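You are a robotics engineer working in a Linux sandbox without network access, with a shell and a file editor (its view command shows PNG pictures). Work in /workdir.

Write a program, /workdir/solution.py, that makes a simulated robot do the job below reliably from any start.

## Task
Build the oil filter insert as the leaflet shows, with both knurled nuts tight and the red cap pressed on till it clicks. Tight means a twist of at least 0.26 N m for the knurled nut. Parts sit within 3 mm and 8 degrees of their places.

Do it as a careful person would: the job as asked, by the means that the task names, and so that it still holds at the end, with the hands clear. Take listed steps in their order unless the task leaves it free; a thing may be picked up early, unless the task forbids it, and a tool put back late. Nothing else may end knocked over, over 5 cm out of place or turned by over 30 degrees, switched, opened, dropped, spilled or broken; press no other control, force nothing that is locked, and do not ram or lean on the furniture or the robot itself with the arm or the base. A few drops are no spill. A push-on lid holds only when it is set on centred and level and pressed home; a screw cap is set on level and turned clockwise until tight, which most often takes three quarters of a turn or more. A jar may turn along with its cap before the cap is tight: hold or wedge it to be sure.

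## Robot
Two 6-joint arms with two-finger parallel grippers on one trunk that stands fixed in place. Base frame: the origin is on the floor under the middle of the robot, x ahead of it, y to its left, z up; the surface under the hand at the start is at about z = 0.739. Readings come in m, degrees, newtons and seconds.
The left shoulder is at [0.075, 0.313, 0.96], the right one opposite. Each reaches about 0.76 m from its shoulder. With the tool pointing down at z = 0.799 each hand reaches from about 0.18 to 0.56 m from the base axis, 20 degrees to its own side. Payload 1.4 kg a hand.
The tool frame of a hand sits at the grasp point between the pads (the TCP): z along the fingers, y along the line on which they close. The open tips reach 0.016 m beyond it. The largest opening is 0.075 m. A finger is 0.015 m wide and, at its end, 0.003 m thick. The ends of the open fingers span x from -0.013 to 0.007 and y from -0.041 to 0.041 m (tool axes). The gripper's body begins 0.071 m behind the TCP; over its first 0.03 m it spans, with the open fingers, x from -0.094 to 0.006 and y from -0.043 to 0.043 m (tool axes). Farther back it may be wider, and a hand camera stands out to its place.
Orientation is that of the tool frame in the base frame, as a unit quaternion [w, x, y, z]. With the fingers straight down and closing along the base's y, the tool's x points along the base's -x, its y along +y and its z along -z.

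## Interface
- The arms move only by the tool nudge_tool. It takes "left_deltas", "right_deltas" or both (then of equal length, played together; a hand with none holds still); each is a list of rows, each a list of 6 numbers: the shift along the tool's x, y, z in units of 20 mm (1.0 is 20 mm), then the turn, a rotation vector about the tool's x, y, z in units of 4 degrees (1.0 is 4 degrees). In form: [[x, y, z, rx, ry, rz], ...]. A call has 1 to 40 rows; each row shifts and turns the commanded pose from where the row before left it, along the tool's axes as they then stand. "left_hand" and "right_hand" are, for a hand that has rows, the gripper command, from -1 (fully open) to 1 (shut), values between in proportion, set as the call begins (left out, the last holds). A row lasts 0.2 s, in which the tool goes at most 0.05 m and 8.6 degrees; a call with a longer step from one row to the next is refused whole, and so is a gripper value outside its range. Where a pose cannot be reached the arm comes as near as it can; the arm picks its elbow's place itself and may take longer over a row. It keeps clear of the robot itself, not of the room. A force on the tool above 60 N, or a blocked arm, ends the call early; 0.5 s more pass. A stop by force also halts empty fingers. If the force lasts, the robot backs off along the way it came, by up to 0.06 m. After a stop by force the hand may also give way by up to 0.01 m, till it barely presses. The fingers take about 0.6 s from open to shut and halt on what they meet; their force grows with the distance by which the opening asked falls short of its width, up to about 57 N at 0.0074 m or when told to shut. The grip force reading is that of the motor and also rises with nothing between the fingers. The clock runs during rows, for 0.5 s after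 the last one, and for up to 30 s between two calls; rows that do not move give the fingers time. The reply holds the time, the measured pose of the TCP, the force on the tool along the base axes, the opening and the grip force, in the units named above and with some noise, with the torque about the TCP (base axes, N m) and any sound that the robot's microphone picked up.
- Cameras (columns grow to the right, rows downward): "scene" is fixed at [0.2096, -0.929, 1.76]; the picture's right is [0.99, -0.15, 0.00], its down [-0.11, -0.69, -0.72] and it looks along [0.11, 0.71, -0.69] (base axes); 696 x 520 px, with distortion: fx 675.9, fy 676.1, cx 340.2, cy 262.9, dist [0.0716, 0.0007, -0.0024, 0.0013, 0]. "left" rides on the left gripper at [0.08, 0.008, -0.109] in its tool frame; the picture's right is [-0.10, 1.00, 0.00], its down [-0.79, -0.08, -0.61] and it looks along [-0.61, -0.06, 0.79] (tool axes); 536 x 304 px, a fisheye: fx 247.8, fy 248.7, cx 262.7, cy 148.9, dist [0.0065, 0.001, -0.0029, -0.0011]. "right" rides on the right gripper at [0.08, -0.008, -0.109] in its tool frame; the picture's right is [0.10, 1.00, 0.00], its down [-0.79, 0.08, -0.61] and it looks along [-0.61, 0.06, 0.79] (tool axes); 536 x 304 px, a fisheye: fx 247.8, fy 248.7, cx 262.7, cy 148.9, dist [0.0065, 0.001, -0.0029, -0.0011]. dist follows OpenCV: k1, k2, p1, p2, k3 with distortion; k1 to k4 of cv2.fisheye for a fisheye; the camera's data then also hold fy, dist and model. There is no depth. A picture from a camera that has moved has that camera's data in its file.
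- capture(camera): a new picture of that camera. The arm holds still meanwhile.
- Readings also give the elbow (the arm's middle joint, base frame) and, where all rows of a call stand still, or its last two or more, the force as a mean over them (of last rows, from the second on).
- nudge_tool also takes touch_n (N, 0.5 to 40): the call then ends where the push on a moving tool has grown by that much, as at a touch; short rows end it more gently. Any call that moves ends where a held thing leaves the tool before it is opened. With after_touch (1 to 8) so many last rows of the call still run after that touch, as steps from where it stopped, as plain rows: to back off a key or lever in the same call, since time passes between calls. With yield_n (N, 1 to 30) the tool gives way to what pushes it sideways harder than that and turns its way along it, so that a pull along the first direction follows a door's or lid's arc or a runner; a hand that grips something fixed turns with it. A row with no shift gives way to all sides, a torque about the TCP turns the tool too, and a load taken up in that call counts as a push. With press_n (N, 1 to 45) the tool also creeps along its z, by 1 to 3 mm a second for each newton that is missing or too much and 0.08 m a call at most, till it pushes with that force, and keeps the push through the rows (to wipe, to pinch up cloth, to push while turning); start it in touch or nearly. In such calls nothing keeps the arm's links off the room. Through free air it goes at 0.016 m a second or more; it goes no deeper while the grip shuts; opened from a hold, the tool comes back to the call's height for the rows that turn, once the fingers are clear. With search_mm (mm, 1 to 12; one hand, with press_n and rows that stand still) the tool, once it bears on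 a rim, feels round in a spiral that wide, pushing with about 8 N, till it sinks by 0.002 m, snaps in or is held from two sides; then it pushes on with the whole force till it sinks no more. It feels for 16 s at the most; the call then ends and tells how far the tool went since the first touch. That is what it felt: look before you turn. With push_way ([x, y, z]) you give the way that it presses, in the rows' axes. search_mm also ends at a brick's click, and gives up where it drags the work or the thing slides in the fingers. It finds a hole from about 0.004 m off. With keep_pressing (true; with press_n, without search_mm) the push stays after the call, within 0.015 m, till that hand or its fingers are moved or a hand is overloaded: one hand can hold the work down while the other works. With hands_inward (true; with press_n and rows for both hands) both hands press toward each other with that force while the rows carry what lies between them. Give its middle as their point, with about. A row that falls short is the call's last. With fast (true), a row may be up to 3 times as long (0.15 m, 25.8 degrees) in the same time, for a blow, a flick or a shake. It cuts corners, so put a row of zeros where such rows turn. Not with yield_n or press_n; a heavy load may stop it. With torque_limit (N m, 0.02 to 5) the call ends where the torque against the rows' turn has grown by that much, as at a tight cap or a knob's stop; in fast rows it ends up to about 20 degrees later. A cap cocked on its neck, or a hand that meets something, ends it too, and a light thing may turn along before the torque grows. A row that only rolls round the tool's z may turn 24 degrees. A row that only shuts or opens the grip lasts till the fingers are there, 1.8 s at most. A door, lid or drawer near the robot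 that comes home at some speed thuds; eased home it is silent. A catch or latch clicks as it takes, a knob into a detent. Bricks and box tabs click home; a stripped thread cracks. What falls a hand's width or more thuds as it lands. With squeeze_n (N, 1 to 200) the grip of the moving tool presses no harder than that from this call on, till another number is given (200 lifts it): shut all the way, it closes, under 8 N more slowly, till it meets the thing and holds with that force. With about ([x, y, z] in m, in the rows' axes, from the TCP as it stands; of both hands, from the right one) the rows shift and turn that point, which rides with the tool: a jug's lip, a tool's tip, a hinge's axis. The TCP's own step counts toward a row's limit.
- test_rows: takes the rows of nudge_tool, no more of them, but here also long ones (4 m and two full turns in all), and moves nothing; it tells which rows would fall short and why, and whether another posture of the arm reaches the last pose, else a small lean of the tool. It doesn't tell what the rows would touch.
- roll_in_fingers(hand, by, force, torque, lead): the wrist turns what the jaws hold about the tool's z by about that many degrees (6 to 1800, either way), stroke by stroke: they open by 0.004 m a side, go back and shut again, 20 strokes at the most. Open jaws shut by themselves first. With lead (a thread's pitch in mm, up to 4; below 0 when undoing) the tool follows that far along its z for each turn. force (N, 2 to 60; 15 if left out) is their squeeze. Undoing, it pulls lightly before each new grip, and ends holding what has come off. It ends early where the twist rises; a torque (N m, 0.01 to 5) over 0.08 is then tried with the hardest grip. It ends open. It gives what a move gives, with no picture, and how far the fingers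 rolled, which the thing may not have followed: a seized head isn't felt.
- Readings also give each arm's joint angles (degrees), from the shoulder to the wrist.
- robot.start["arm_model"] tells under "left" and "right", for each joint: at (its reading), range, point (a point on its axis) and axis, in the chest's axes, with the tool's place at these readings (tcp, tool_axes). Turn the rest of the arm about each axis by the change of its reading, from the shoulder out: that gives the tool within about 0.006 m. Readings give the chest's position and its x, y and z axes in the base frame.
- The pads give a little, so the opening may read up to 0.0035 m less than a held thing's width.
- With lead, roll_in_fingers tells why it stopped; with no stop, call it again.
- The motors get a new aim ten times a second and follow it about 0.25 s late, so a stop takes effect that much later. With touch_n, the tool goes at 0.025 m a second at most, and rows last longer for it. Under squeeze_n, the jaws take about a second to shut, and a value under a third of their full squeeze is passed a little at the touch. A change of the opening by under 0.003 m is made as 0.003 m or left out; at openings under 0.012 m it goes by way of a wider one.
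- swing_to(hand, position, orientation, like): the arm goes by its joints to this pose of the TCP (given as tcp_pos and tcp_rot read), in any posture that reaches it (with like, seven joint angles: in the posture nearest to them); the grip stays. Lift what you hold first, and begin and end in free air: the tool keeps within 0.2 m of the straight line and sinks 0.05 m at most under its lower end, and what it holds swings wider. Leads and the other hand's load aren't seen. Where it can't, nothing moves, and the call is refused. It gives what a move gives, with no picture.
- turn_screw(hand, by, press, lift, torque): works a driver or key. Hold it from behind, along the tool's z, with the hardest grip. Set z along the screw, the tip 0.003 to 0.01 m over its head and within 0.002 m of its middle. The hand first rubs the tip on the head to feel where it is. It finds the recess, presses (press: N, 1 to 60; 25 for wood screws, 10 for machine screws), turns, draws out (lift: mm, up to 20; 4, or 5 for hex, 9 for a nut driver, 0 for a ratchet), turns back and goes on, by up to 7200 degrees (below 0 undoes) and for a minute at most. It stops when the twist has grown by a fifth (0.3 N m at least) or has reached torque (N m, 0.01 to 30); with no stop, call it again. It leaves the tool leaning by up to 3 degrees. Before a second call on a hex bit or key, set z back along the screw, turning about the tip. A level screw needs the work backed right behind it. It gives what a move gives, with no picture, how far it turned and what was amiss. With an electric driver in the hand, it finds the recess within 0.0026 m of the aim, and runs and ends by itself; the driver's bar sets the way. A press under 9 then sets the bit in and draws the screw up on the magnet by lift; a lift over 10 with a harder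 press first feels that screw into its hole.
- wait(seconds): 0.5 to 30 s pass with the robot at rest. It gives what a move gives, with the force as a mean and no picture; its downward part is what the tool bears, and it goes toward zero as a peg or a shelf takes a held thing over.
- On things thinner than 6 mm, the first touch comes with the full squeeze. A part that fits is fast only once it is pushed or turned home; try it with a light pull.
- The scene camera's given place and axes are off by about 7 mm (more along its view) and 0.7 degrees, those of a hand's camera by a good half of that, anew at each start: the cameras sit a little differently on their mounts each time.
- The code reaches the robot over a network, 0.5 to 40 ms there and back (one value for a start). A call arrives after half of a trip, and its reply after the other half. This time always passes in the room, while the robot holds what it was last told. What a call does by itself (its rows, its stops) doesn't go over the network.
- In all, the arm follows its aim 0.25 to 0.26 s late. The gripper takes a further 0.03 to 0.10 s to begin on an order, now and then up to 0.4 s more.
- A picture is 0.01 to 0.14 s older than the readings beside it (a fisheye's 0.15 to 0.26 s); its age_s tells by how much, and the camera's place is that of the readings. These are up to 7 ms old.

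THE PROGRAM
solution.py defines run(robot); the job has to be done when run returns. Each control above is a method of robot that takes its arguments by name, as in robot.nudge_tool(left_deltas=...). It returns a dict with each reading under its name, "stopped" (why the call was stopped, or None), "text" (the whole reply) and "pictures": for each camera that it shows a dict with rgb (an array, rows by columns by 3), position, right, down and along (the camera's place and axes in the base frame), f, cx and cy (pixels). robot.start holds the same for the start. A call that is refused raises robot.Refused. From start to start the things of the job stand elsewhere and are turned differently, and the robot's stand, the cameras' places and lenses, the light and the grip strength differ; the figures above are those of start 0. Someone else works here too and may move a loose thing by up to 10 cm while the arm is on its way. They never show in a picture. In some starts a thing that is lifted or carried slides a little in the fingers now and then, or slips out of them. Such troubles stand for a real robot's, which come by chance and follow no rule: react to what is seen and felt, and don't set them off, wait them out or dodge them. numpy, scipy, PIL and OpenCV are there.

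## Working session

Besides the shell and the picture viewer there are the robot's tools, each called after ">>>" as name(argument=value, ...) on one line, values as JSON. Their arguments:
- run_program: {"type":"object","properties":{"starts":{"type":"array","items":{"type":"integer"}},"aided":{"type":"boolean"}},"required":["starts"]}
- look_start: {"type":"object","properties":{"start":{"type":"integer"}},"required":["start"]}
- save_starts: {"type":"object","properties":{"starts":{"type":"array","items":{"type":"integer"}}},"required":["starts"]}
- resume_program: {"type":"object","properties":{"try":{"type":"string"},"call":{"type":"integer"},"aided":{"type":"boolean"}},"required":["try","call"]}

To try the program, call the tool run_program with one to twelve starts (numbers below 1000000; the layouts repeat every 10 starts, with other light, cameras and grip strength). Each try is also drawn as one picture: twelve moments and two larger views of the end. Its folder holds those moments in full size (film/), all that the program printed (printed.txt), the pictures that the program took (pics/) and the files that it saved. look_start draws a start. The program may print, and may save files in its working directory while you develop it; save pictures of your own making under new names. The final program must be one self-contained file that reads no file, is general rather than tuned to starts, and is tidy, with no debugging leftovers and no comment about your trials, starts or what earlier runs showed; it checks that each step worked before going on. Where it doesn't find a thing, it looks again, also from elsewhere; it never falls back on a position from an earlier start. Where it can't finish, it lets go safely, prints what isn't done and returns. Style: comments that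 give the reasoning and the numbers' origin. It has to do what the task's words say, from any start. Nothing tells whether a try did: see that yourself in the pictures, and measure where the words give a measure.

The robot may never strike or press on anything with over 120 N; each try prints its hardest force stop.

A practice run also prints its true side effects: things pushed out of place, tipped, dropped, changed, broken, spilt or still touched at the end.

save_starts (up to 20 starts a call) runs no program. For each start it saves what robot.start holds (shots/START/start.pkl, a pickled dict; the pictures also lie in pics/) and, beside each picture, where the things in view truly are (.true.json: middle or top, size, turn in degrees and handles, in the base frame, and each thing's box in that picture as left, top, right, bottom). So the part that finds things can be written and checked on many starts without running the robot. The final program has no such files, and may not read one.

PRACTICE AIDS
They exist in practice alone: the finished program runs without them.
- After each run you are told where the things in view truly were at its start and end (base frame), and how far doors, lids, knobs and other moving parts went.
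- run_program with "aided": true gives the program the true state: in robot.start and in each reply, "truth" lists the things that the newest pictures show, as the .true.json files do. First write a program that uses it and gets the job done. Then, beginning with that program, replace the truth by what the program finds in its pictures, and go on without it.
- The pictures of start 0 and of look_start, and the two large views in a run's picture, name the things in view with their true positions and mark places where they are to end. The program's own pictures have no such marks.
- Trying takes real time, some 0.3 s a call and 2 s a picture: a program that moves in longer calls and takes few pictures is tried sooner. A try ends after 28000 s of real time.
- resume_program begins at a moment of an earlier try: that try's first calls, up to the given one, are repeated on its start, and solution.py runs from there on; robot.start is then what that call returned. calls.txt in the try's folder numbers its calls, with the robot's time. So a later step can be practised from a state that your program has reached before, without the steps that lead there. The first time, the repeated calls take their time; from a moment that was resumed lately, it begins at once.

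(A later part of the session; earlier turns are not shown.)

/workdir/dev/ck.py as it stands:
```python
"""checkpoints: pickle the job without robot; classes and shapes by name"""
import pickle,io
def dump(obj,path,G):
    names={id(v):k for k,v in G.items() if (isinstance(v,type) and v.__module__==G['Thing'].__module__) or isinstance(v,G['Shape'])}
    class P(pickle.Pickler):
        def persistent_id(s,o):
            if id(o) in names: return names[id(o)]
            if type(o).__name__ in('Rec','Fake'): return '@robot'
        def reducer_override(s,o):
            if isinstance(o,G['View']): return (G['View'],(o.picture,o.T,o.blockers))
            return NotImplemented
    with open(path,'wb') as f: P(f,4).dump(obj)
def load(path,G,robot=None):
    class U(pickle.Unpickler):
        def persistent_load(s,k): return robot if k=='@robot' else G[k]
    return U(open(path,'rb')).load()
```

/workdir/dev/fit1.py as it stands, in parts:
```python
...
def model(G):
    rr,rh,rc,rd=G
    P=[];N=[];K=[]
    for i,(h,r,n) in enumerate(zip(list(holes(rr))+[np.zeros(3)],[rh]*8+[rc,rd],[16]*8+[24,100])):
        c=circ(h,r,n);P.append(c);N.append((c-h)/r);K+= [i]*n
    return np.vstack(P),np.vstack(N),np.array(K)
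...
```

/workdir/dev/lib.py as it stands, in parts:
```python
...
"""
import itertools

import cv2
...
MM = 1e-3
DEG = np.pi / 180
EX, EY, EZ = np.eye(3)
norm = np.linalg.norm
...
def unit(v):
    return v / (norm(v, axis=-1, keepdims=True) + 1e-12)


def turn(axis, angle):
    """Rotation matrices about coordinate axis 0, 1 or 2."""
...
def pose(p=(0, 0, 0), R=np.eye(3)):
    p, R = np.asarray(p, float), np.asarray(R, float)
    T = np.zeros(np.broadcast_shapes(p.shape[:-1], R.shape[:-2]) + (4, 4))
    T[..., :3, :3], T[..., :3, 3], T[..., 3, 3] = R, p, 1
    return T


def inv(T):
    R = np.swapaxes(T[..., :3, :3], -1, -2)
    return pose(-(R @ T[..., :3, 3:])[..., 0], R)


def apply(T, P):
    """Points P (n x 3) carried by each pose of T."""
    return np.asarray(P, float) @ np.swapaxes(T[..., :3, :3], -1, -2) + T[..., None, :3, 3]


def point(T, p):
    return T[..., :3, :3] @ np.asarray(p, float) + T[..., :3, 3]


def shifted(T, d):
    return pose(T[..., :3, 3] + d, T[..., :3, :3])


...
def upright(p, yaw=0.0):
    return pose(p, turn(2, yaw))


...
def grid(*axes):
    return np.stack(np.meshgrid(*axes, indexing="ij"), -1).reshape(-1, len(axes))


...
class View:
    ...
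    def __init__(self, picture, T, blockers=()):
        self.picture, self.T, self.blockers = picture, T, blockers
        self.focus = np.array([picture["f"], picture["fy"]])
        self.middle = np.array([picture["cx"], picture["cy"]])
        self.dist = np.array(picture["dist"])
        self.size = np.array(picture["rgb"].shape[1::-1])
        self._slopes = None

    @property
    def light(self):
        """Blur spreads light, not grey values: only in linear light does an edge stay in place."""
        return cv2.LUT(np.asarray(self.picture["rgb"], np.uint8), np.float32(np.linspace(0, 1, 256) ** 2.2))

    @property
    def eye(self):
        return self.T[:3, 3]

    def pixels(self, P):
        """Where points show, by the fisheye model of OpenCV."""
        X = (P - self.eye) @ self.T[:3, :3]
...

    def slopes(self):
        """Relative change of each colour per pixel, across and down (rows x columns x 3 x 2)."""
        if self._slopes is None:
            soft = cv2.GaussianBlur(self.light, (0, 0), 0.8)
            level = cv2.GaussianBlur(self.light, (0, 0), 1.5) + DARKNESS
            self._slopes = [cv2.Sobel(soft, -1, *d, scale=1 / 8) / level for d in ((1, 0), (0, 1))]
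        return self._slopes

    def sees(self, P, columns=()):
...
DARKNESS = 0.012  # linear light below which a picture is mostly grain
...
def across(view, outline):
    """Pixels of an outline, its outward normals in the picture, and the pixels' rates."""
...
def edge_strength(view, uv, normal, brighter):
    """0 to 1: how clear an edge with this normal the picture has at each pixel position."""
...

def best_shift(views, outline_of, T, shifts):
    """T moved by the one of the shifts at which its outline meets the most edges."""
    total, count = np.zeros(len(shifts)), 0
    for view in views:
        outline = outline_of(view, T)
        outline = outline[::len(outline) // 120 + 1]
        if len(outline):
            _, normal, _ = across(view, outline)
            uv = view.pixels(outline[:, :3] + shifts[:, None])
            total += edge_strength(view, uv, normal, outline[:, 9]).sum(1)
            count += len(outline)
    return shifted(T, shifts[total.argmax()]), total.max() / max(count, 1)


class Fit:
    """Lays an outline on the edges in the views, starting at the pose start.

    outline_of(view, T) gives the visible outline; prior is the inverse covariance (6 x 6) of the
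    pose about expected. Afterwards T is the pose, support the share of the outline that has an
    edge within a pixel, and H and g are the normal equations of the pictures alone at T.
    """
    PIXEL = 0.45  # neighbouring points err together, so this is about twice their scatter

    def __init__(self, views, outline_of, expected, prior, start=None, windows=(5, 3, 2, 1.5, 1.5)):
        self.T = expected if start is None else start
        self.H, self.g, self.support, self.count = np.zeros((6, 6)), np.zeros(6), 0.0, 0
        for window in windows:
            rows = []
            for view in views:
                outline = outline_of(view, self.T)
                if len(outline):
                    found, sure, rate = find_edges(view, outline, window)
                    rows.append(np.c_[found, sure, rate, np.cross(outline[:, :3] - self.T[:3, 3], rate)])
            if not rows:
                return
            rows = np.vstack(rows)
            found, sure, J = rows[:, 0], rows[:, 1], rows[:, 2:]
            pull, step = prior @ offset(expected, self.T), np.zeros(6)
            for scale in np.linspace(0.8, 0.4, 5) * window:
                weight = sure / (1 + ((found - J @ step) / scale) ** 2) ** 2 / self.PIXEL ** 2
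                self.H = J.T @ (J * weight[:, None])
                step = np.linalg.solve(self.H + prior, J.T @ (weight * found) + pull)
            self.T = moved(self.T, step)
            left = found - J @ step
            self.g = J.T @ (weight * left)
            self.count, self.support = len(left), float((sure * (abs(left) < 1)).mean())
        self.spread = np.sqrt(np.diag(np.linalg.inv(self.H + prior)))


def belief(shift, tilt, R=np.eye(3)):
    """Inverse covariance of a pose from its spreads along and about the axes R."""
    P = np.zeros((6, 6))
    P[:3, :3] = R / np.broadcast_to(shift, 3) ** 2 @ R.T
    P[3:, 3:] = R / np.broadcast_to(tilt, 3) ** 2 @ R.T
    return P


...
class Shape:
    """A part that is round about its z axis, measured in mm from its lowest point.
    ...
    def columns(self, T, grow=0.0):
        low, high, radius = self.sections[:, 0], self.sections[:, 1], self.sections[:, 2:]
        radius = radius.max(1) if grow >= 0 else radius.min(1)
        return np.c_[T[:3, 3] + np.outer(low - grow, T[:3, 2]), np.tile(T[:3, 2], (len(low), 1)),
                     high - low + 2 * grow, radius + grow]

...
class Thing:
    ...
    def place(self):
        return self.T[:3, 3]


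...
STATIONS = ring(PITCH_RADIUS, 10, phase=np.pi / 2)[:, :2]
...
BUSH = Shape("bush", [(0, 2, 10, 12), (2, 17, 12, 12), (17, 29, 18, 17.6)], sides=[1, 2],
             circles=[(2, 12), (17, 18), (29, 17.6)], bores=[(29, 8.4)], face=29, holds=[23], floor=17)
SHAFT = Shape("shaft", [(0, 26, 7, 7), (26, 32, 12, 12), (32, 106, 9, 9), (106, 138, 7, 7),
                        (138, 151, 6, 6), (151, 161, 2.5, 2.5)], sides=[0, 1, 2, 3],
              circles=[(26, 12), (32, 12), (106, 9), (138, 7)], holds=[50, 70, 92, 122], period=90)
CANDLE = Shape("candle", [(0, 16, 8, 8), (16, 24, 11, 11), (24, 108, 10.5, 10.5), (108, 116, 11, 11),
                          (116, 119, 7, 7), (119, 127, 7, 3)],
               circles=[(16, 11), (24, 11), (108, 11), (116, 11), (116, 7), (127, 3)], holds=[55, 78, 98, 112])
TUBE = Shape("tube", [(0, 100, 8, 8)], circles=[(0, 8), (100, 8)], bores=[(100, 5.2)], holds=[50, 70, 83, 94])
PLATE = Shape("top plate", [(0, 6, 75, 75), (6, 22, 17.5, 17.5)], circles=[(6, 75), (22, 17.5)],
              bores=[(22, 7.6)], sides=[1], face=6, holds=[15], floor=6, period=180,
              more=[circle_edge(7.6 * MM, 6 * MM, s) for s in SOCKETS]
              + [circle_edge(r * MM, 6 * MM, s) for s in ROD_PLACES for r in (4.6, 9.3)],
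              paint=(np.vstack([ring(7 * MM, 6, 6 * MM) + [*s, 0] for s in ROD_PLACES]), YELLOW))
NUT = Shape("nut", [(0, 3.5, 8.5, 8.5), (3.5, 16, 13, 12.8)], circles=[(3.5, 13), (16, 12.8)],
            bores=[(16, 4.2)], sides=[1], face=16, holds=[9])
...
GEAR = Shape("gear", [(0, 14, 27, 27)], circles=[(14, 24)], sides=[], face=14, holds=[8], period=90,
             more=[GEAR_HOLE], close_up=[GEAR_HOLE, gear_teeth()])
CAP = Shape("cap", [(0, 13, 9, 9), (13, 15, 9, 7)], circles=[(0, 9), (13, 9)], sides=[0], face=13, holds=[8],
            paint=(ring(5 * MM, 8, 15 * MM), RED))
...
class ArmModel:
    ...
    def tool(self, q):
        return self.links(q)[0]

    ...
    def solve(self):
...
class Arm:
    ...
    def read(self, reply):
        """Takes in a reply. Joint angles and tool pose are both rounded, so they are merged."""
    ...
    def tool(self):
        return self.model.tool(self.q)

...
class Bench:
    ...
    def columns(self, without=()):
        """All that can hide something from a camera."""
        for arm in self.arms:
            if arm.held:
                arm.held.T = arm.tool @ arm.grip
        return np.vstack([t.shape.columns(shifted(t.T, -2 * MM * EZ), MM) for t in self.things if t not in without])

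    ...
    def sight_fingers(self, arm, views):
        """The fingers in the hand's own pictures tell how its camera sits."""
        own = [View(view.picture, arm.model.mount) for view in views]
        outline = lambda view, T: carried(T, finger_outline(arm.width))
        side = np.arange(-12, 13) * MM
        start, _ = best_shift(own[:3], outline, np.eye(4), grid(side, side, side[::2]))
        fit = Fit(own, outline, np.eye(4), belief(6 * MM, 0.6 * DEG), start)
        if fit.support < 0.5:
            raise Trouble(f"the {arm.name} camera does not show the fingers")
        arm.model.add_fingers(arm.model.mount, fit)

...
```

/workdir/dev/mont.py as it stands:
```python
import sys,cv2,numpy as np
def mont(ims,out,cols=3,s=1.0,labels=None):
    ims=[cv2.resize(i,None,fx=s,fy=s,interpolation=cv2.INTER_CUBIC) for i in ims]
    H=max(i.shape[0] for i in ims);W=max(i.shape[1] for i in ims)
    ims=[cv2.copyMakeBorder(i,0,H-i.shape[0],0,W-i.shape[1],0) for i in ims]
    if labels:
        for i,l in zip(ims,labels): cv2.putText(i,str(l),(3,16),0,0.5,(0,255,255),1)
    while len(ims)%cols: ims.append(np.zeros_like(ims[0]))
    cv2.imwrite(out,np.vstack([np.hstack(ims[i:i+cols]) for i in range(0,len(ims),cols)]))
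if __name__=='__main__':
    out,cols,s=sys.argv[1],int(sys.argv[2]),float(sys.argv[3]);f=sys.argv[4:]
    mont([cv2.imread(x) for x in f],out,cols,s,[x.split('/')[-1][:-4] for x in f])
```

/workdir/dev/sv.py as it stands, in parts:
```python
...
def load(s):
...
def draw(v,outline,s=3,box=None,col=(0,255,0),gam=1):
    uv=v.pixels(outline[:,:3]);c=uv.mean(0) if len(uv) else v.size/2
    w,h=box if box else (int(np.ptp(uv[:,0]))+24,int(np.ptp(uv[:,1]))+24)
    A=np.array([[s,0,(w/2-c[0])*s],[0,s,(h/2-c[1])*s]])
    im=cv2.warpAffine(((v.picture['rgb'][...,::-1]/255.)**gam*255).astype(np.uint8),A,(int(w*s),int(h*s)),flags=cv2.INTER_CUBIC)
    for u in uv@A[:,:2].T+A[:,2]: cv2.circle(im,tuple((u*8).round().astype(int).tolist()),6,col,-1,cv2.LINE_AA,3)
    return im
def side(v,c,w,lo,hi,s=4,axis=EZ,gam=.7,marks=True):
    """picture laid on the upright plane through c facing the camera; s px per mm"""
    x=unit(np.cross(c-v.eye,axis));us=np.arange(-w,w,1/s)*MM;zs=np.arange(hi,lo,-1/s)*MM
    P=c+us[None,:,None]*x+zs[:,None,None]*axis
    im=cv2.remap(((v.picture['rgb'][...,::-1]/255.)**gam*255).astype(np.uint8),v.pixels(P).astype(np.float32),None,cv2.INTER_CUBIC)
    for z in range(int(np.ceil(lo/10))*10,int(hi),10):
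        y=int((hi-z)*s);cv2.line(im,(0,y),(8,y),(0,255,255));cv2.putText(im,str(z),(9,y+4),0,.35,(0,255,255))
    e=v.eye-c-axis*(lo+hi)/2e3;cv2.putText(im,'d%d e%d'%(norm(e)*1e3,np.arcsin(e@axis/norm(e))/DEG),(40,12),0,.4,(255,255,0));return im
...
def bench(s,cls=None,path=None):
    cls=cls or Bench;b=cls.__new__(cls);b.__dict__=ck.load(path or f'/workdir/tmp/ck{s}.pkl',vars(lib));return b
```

```bash
cd /workdir
cp -r src tmp/src_ctx5 && python3 - <<'EOF'
import re
def sub(f,a,b,n=1):
    s=open(f).read();assert s.count(a)>=1,(f,a);assert n!=1 or s.count(a)==1,(f,a);open(f,'w').write(s.replace(a,b))
# --- vision
f='src/a_basics.py'
sub(f,'import itertools\n','import collections\nimport functools\nimport itertools\n')
f='src/b_vision.py'
sub(f,'''        self._slopes = None

    @property
    def light''','''
    @property
    @functools.lru_cache(6)
    def light''')
sub(f,'''    def slopes(self):
        """Relative change of each colour per pixel, across and down (rows x columns x 3 x 2)."""
        if self._slopes is None:
            soft = cv2.GaussianBlur(self.light, (0, 0), 0.8)
            level = cv2.GaussianBlur(self.light, (0, 0), 1.5) + DARKNESS
            self._slopes = [cv2.Sobel(soft, -1, *d, scale=1 / 8) / level for d in ((1, 0), (0, 1))]
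        return self._slopes
''','''    @functools.lru_cache(6)
    def slopes(self):
        """Relative change of each colour per pixel, across and down."""
        soft = cv2.GaussianBlur(self.light, (0, 0), 0.8)
        level = cv2.GaussianBlur(self.light, (0, 0), 1.5) + DARKNESS
        return [cv2.Sobel(soft, -1, *d, scale=1 / 8) / level for d in ((1, 0), (0, 1))]
''')
s=open(f).read();a=s.index('def best_shift');b=s.index('class Fit:')
s=s[:a]+'''def best_pose(views, outline_of, T, poses):
    """The one of the poses, all near T, at which the outline meets the most edges, and their share."""
    total, count = np.zeros(len(poses)), 0
    for view in views:
        outline = outline_of(view, T)
        outline = outline[::len(outline) // 120 + 1]
        if len(outline):
            _, normal, _ = across(view, outline)
            uv = view.pixels(apply(poses @ inv(T), outline[:, :3]))
            total += edge_strength(view, uv, normal, outline[:, 9]).sum(1)
            count += len(outline)
    return poses[total.argmax()] if count else T, total.max() / max(count, 1)


'''+s[b:];open(f,'w').write(s)
sub(f,'''    PIXEL = 0.45  # neighbouring points err together, so this is about twice their scatter
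''','''    PIXEL = 0.45  # neighbouring points err together, so this is about twice their scatter
    SWELL = 0.3  # pixels by which blur and knurling may make a whole outline seem wider or narrower
''')
sub(f,'''                self.H = J.T @ (J * weight[:, None])
                step = np.linalg.solve(self.H + prior, J.T @ (weight * found) + pull)
''','''                gain = (J - weight @ J / (weight.sum() + self.SWELL ** -2)).T * weight
                self.H = gain @ J
                step = np.linalg.solve(self.H + prior, gain @ found + pull)
''')
sub(f,'self.g = J.T @ (weight * left)','self.g = gain @ left')
sub(f,'''        self.spread = np.sqrt(np.diag(np.linalg.inv(self.H + prior)))
''','')
sub('src/h_bench.py','best_shift(own[:3], outline, np.eye(4), grid(side, side, side[::2]))','best_pose(own[:3], outline, np.eye(4), pose(grid(side, side, side[::2])))')
EOF
cat src/*.py > dev/lib.py; cd dev; cat > t40.py <<'EOF'
"""refit held parts at hover and compare with truth"""
from sv import *
import sys
NM={BUSH:'bronze bush',SHAFT:'drive shaft',CANDLE:'filter c',TUBE:'distance',PLATE:'top plate',NUT:'knurled',GEAR:'gear',CAP:'retaining'}
def world(SH):
    P=[t['centre'] for x in SH[-22:] for t in x['truth'] or [] if 'filter c' in t['name'] and not t.get('tilt')]
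    B=[t['centre'] for x in SH[6:] for t in x['truth'] or [] if 'bronze bush' in t['name']];c=np.median(B,0)
    P=np.unique(P,axis=0);P=P[abs(norm((P-c)[:,:2],axis=1)-.06)<.003];a=np.arctan2(*(P-c)[:,[1,0]].T)
    yaw=np.angle(np.exp(10j*(a-np.pi/2)).mean())/10;k=np.round((a-np.pi/2-yaw)/(36*DEG)).astype(int)%10
    o=(P[:,:2]-STATIONS[k]@turn(2,yaw)[:2,:2].T).mean(0);return inv(upright([*o,P[:,2].mean()-.0875],yaw))
if __name__=='__main__':
  E={}
  for run in sys.argv[1:]:
    d=ck.load('../runs/%s/shots.pkl'%run,vars(lib));SH=d['shots'];W=world(SH)
    for x in SH:
        if x['k'] is None: continue
        S,T=x['things'][x['k']];v=x['view'];D=v.T@inv(x['T0']);T=D@T;tool=D@x['tool']
        tr=[point(W,t['centre'])-point(T,S.height/2*EZ) for t in x['truth'] or [] if NM[S] in t['name']]
        if not tr or norm(min(tr,key=norm))>.02: continue
        T=shifted(T,min(tr,key=norm));f=unit(tool[:3,2]*[1,1,0]);r=[]
        cols=np.vstack([a.columns(shifted(b,-2*MM*EZ),MM) for i,(a,b) in enumerate(x['things']) if i!=x['k']])
        for sw in(1e-4,.3):
            Fit.SWELL=sw;F=Fit([v],lambda v,T:S.outline(v,T,cols),T,belief(MM,np.array([.7,2,.7])*DEG,tool[:3,:3]))
            e=(point(F.T,S.height/2*EZ)-point(T,S.height/2*EZ))*1e3;r+=[e@f,e@np.cross(EZ,f),e[2],(F.T-T)[:3,2]@f/DEG]
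        E.setdefault(S.name,[]).append(r+[F.support])
  for k,v in E.items(): v=np.array(v);print(k,len(v),'mean',v.mean(0),'sd',v.std(0),'minsup %.2f'%v[:,-1].min())
EOF
python3 t40.py 022_start1{0,1,2,4,7,8}
```

```text
bush 16 mean [-0.18  0.29  0.33 -0.38  0.33  0.25  0.04  0.47  0.73] sd [0.63 0.64 0.67 0.73 0.51 0.64 0.71 1.06 0.07] minsup 0.63
shaft 16 mean [-0.18  0.53  0.39 -0.06 -0.71  0.57  0.52 -0.53  0.73] sd [1.08 0.56 0.74 0.85 2.18 0.58 0.48 1.63 0.11] minsup 0.49
candle 101 mean [0.25 0.13 0.46 0.23 0.16 0.13 0.46 0.16 0.77] sd [1.03 0.56 0.66 0.78 1.08 0.56 0.63 0.9  0.07] minsup 0.57
tube 27 mean [0.9  0.42 0.59 1.08 0.33 0.45 0.67 0.6  0.85] sd [1.08 0.64 0.65 1.48 0.96 0.63 0.62 1.49 0.08] minsup 0.70
top plate 15 mean [ 0.37 -0.51  1.04 -0.02  0.45 -0.49  0.99  0.    0.88] sd [1.1  0.48 0.65 0.09 1.11 0.48 0.66 0.09 0.02] minsup 0.83
nut 14 mean [ 1.4   0.09 -0.29  0.11  1.41  0.09 -0.28  0.12  0.85] sd [0.62 0.66 0.61 0.38 0.56 0.66 0.61 0.47 0.07] minsup 0.72
gear 21 mean [ 0.3   0.08  0.6  -0.34  0.89  0.02  0.35  0.04  0.8 ] sd [0.51 0.63 0.62 1.53 0.47 0.6  0.67 0.8  0.16] minsup 0.15
cap 12 mean [ 0.14  0.27  0.04 -1.04  0.07  0.27  0.07 -1.12  0.84] sd [0.37 0.62 0.44 0.95 0.26 0.62 0.44 0.89 0.07] minsup 0.72
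```

```bash
cd /workdir && cat > dev/ed.py <<'EOF'
def sub(f,a,b,n=1):
    f='/workdir/'+f;s=open(f).read();assert s.count(a)>=1,(f,a);assert n!=1 or s.count(a)==1,(f,a);open(f,'w').write(s.replace(a,b))
def between(f,a,b,new):
    f='/workdir/'+f;s=open(f).read();i=s.index(a);j=s.index(b,i) if b else len(s);open(f,'w').write(s[:i]+new+s[j:])
EOF
cd dev && python3 - <<'EOF'
from ed import *
f='src/b_vision.py'
sub(f,'''    SWELL = 0.3  # pixels by which blur and knurling may make a whole outline seem wider or narrower
''','')
sub(f,'''                gain = (J - weight @ J / (weight.sum() + self.SWELL ** -2)).T * weight
                self.H = gain @ J
                step = np.linalg.solve(self.H + prior, gain @ found + pull)
''','''                self.H = J.T @ (J * weight[:, None])
                step = np.linalg.solve(self.H + prior, J.T @ (weight * found) + pull)
''')
sub(f,'self.g = gain @ left','self.g = J.T @ (weight * left)')
sub('src/c_parts.py','''NUT = Shape("nut", [(0, 3.5, 8.5, 8.5), (3.5, 16, 13, 12.8)], circles=[(3.5, 13), (16, 12.8)],''','''NUT = Shape("nut", [(0, 3.5, 8.5, 8.5), (3.5, 16, 12.85, 12.65)], circles=[(3.5, 12.85), (16, 12.65)],''')
EOF
cat ../src/*.py > lib.py; sed -i 's/for sw in(1e-4,.3):/for sw in(0,):/' t40.py; python3 t40.py 022_start1{0,1,2,4,7,8}; python3 - <<'EOF'
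from sv import *
import glob
for s in range(20,30):
    f=sorted(glob.glob('../runs/027_start%d/ck*.pkl'%s))[0];b=bench(0,path=f)
    print(s,[(t.shape.name[:4],*(t.place[:2]*1e3).round().astype(int).tolist()) for t in b.things[4:] if t.shape not in(CANDLE,TUBE,SHAFT)],'leaf',(b.fences[0,:2]*1e3-[200,0]).round(),'stand',(b.arms[0].model.stand[:2,3]*1e3).round())
EOF
```

```text
bush 16 mean [-0.18  0.29  0.33 -0.38  0.76] sd [0.63 0.64 0.67 0.73 0.06] minsup 0.66
shaft 16 mean [-0.18  0.53  0.39 -0.06  0.74] sd [1.08 0.56 0.74 0.85 0.09] minsup 0.57
candle 101 mean [0.25 0.13 0.46 0.23 0.78] sd [1.03 0.56 0.66 0.78 0.07] minsup 0.59
tube 27 mean [0.9  0.42 0.59 1.08 0.86] sd [1.08 0.64 0.65 1.48 0.09] minsup 0.67
top plate 15 mean [ 0.37 -0.51  1.04 -0.01  0.88] sd [1.1  0.48 0.65 0.09 0.02] minsup 0.82
nut 14 mean [ 1.09  0.08 -0.1  -0.27  0.86] sd [0.68 0.64 0.56 0.36 0.06] minsup 0.74
gear 21 mean [ 0.3   0.08  0.6  -0.34  0.81] sd [0.51 0.63 0.62 1.53 0.15] minsup 0.20
cap 12 mean [ 0.14  0.27  0.04 -1.04  0.84] sd [0.37 0.62 0.44 0.95 0.08] minsup 0.71
20 [('cand', -18, 212), ('cand', -80, -197), ('shaf', -130, 366), ('top ', -20, -351), ('gear', -165, -26), ('bush', -148, 199), ('nut', -168, -115), ('nut', 143, -205), ('cap', -40, 350)] leaf [124. 113.] stand [-407.  278.]
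21 [('cand', -58, -161), ('cand', -85, 174), ('shaf', -149, 384), ('top ', -40, -333), ('gear', -197, -226), ('bush', 33, 160), ('nut', -186, 94), ('nut', -173, -155), ('cap', 79, 295)] leaf [109. -94.] stand [-541.  265.]
22 [('cand', -82, 196), ('cand', -44, -197), ('shaf', -39, 357), ('top ', -44, -345), ('gear', -174, -140), ('bush', -127, 385), ('nut', -40, -107), ('nut', -200, 0), ('cap', 24, 150)] leaf [121. 122.] stand [-504.  249.]
23 [('cand', -49, 218), ('cand', 19, -179), ('shaf', -72, 385), ('top ', 99, -341), ('gear', -132, -233), ('bush', 70, 198), ('nut', -153, 17), ('nut', -72, -388), ('cap', -197, 381)] leaf [166.  81.] stand [-402.  189.]
24 [('cand', 16, -186), ('cand', -148, 199), ('shaf', -74, 371), ('top ', -12, -353), ('gear', -166, -102), ('bush', 76, 128), ('nut', -148, -358), ('nut', -210, 84), ('cap', -152, 8)] leaf [167. -66.] stand [-441.  274.]
25 [('cand', -72, 176), ('cand', -131, -195), ('shaf', -122, 352), ('top ', 10, -358), ('gear', -176, 30), ('bush', 54, 238), ('nut', -13, -212), ('nut', 29, 177), ('cap', -164, 147)] leaf [142. -54.] stand [-482.  256.]
26 [('cand', -90, 205), ('cand', -112, -176), ('shaf', -21, 372), ('top ', 57, -336), ('gear', -185, -35), ('bush', -190, 69), ('nut', -119, 108), ('nut', -4, -164), ('cap', -116, 356)] leaf [153.  12.] stand [-526.  295.]
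27 [('cand', -17, -175), ('cand', -104, 191), ('shaf', 56, 357), ('top ', -65, -353), ('gear', -212, -313), ('bush', -201, -62), ('nut', -111, -126), ('nut', -178, -183), ('cap', 71, 160)] leaf [137. -32.] stand [-441.  255.]
28 [('cand', -54, -166), ('cand', -72, 199), ('shaf', 26, 388), ('top ', 38, -345), ('gear', -160, -227), ('bush', -103, 373), ('nut', -165, -18), ('nut', 104, -189), ('cap', -192, 34)] leaf [140.  68.] stand [-470.  275.]
29 [('cand', -160, -147), ('cand', -10, 204), ('shaf', 2, 392), ('top ', 61, -306), ('gear', -88, -326), ('bush', -138, 330), ('nut', -69, 115), ('nut', -125, 249), ('cap', -117, -9)] leaf [174. -37.] stand [-464.  387.]
```

```bash
cd /workdir/dev && cat > t41.py <<'EOF'
from t40 import *
ims=[]
for run in ['022_start10','022_start11','022_start17','022_start18']:
    d=ck.load('../runs/%s/shots.pkl'%run,vars(lib));SH=d['shots']
    for x in [x for x in SH if x['k'] is not None and x['things'][x['k']][0] is NUT][::2][:2]:
        S,T=x['things'][x['k']];v=x['view'];v.T=x['T0']
        F=Fit([v],lambda v,T:S.outline(v,T),T,belief(MM,np.array([.7,2,.7])*DEG,x['tool'][:3,:3]))
        ims.append(draw(v,S.outline(v,F.T),5,(70,60),gam=.7))
mont(ims,'../tmp/m.png',4)
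EOF
python3 t41.py
```

```text
(no output)
```

View /workdir/tmp/m.png

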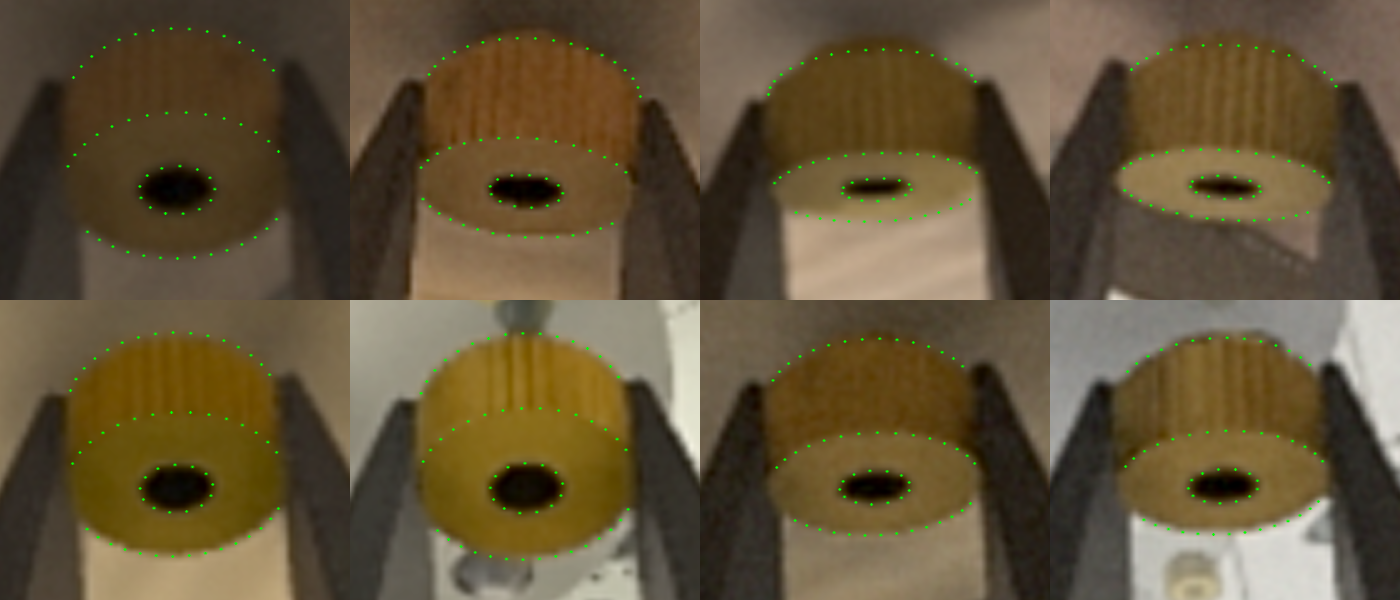

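```bash
cd /workdir/dev && python3 - <<'EOF'
from ed import *
sub('src/c_parts.py','''[(0, 3.5, 8.5, 8.5), (3.5, 16, 12.85, 12.65)], circles=[(3.5, 12.85), (16, 12.65)],''','''[(0, 4, 10, 10), (4, 16, 12.8, 12.8)], circles=[(0, 10), (4, 12.8), (16, 12.8)],''')
EOF
cat ../src/*.py > lib.py; python3 t40.py 022_start1{0,1,2,4,7,8} | grep nut
```

```text
nut 14 mean [0.56 0.09 0.14 0.25 0.8 ] sd [0.95 0.65 0.53 0.4  0.04] minsup 0.71
```

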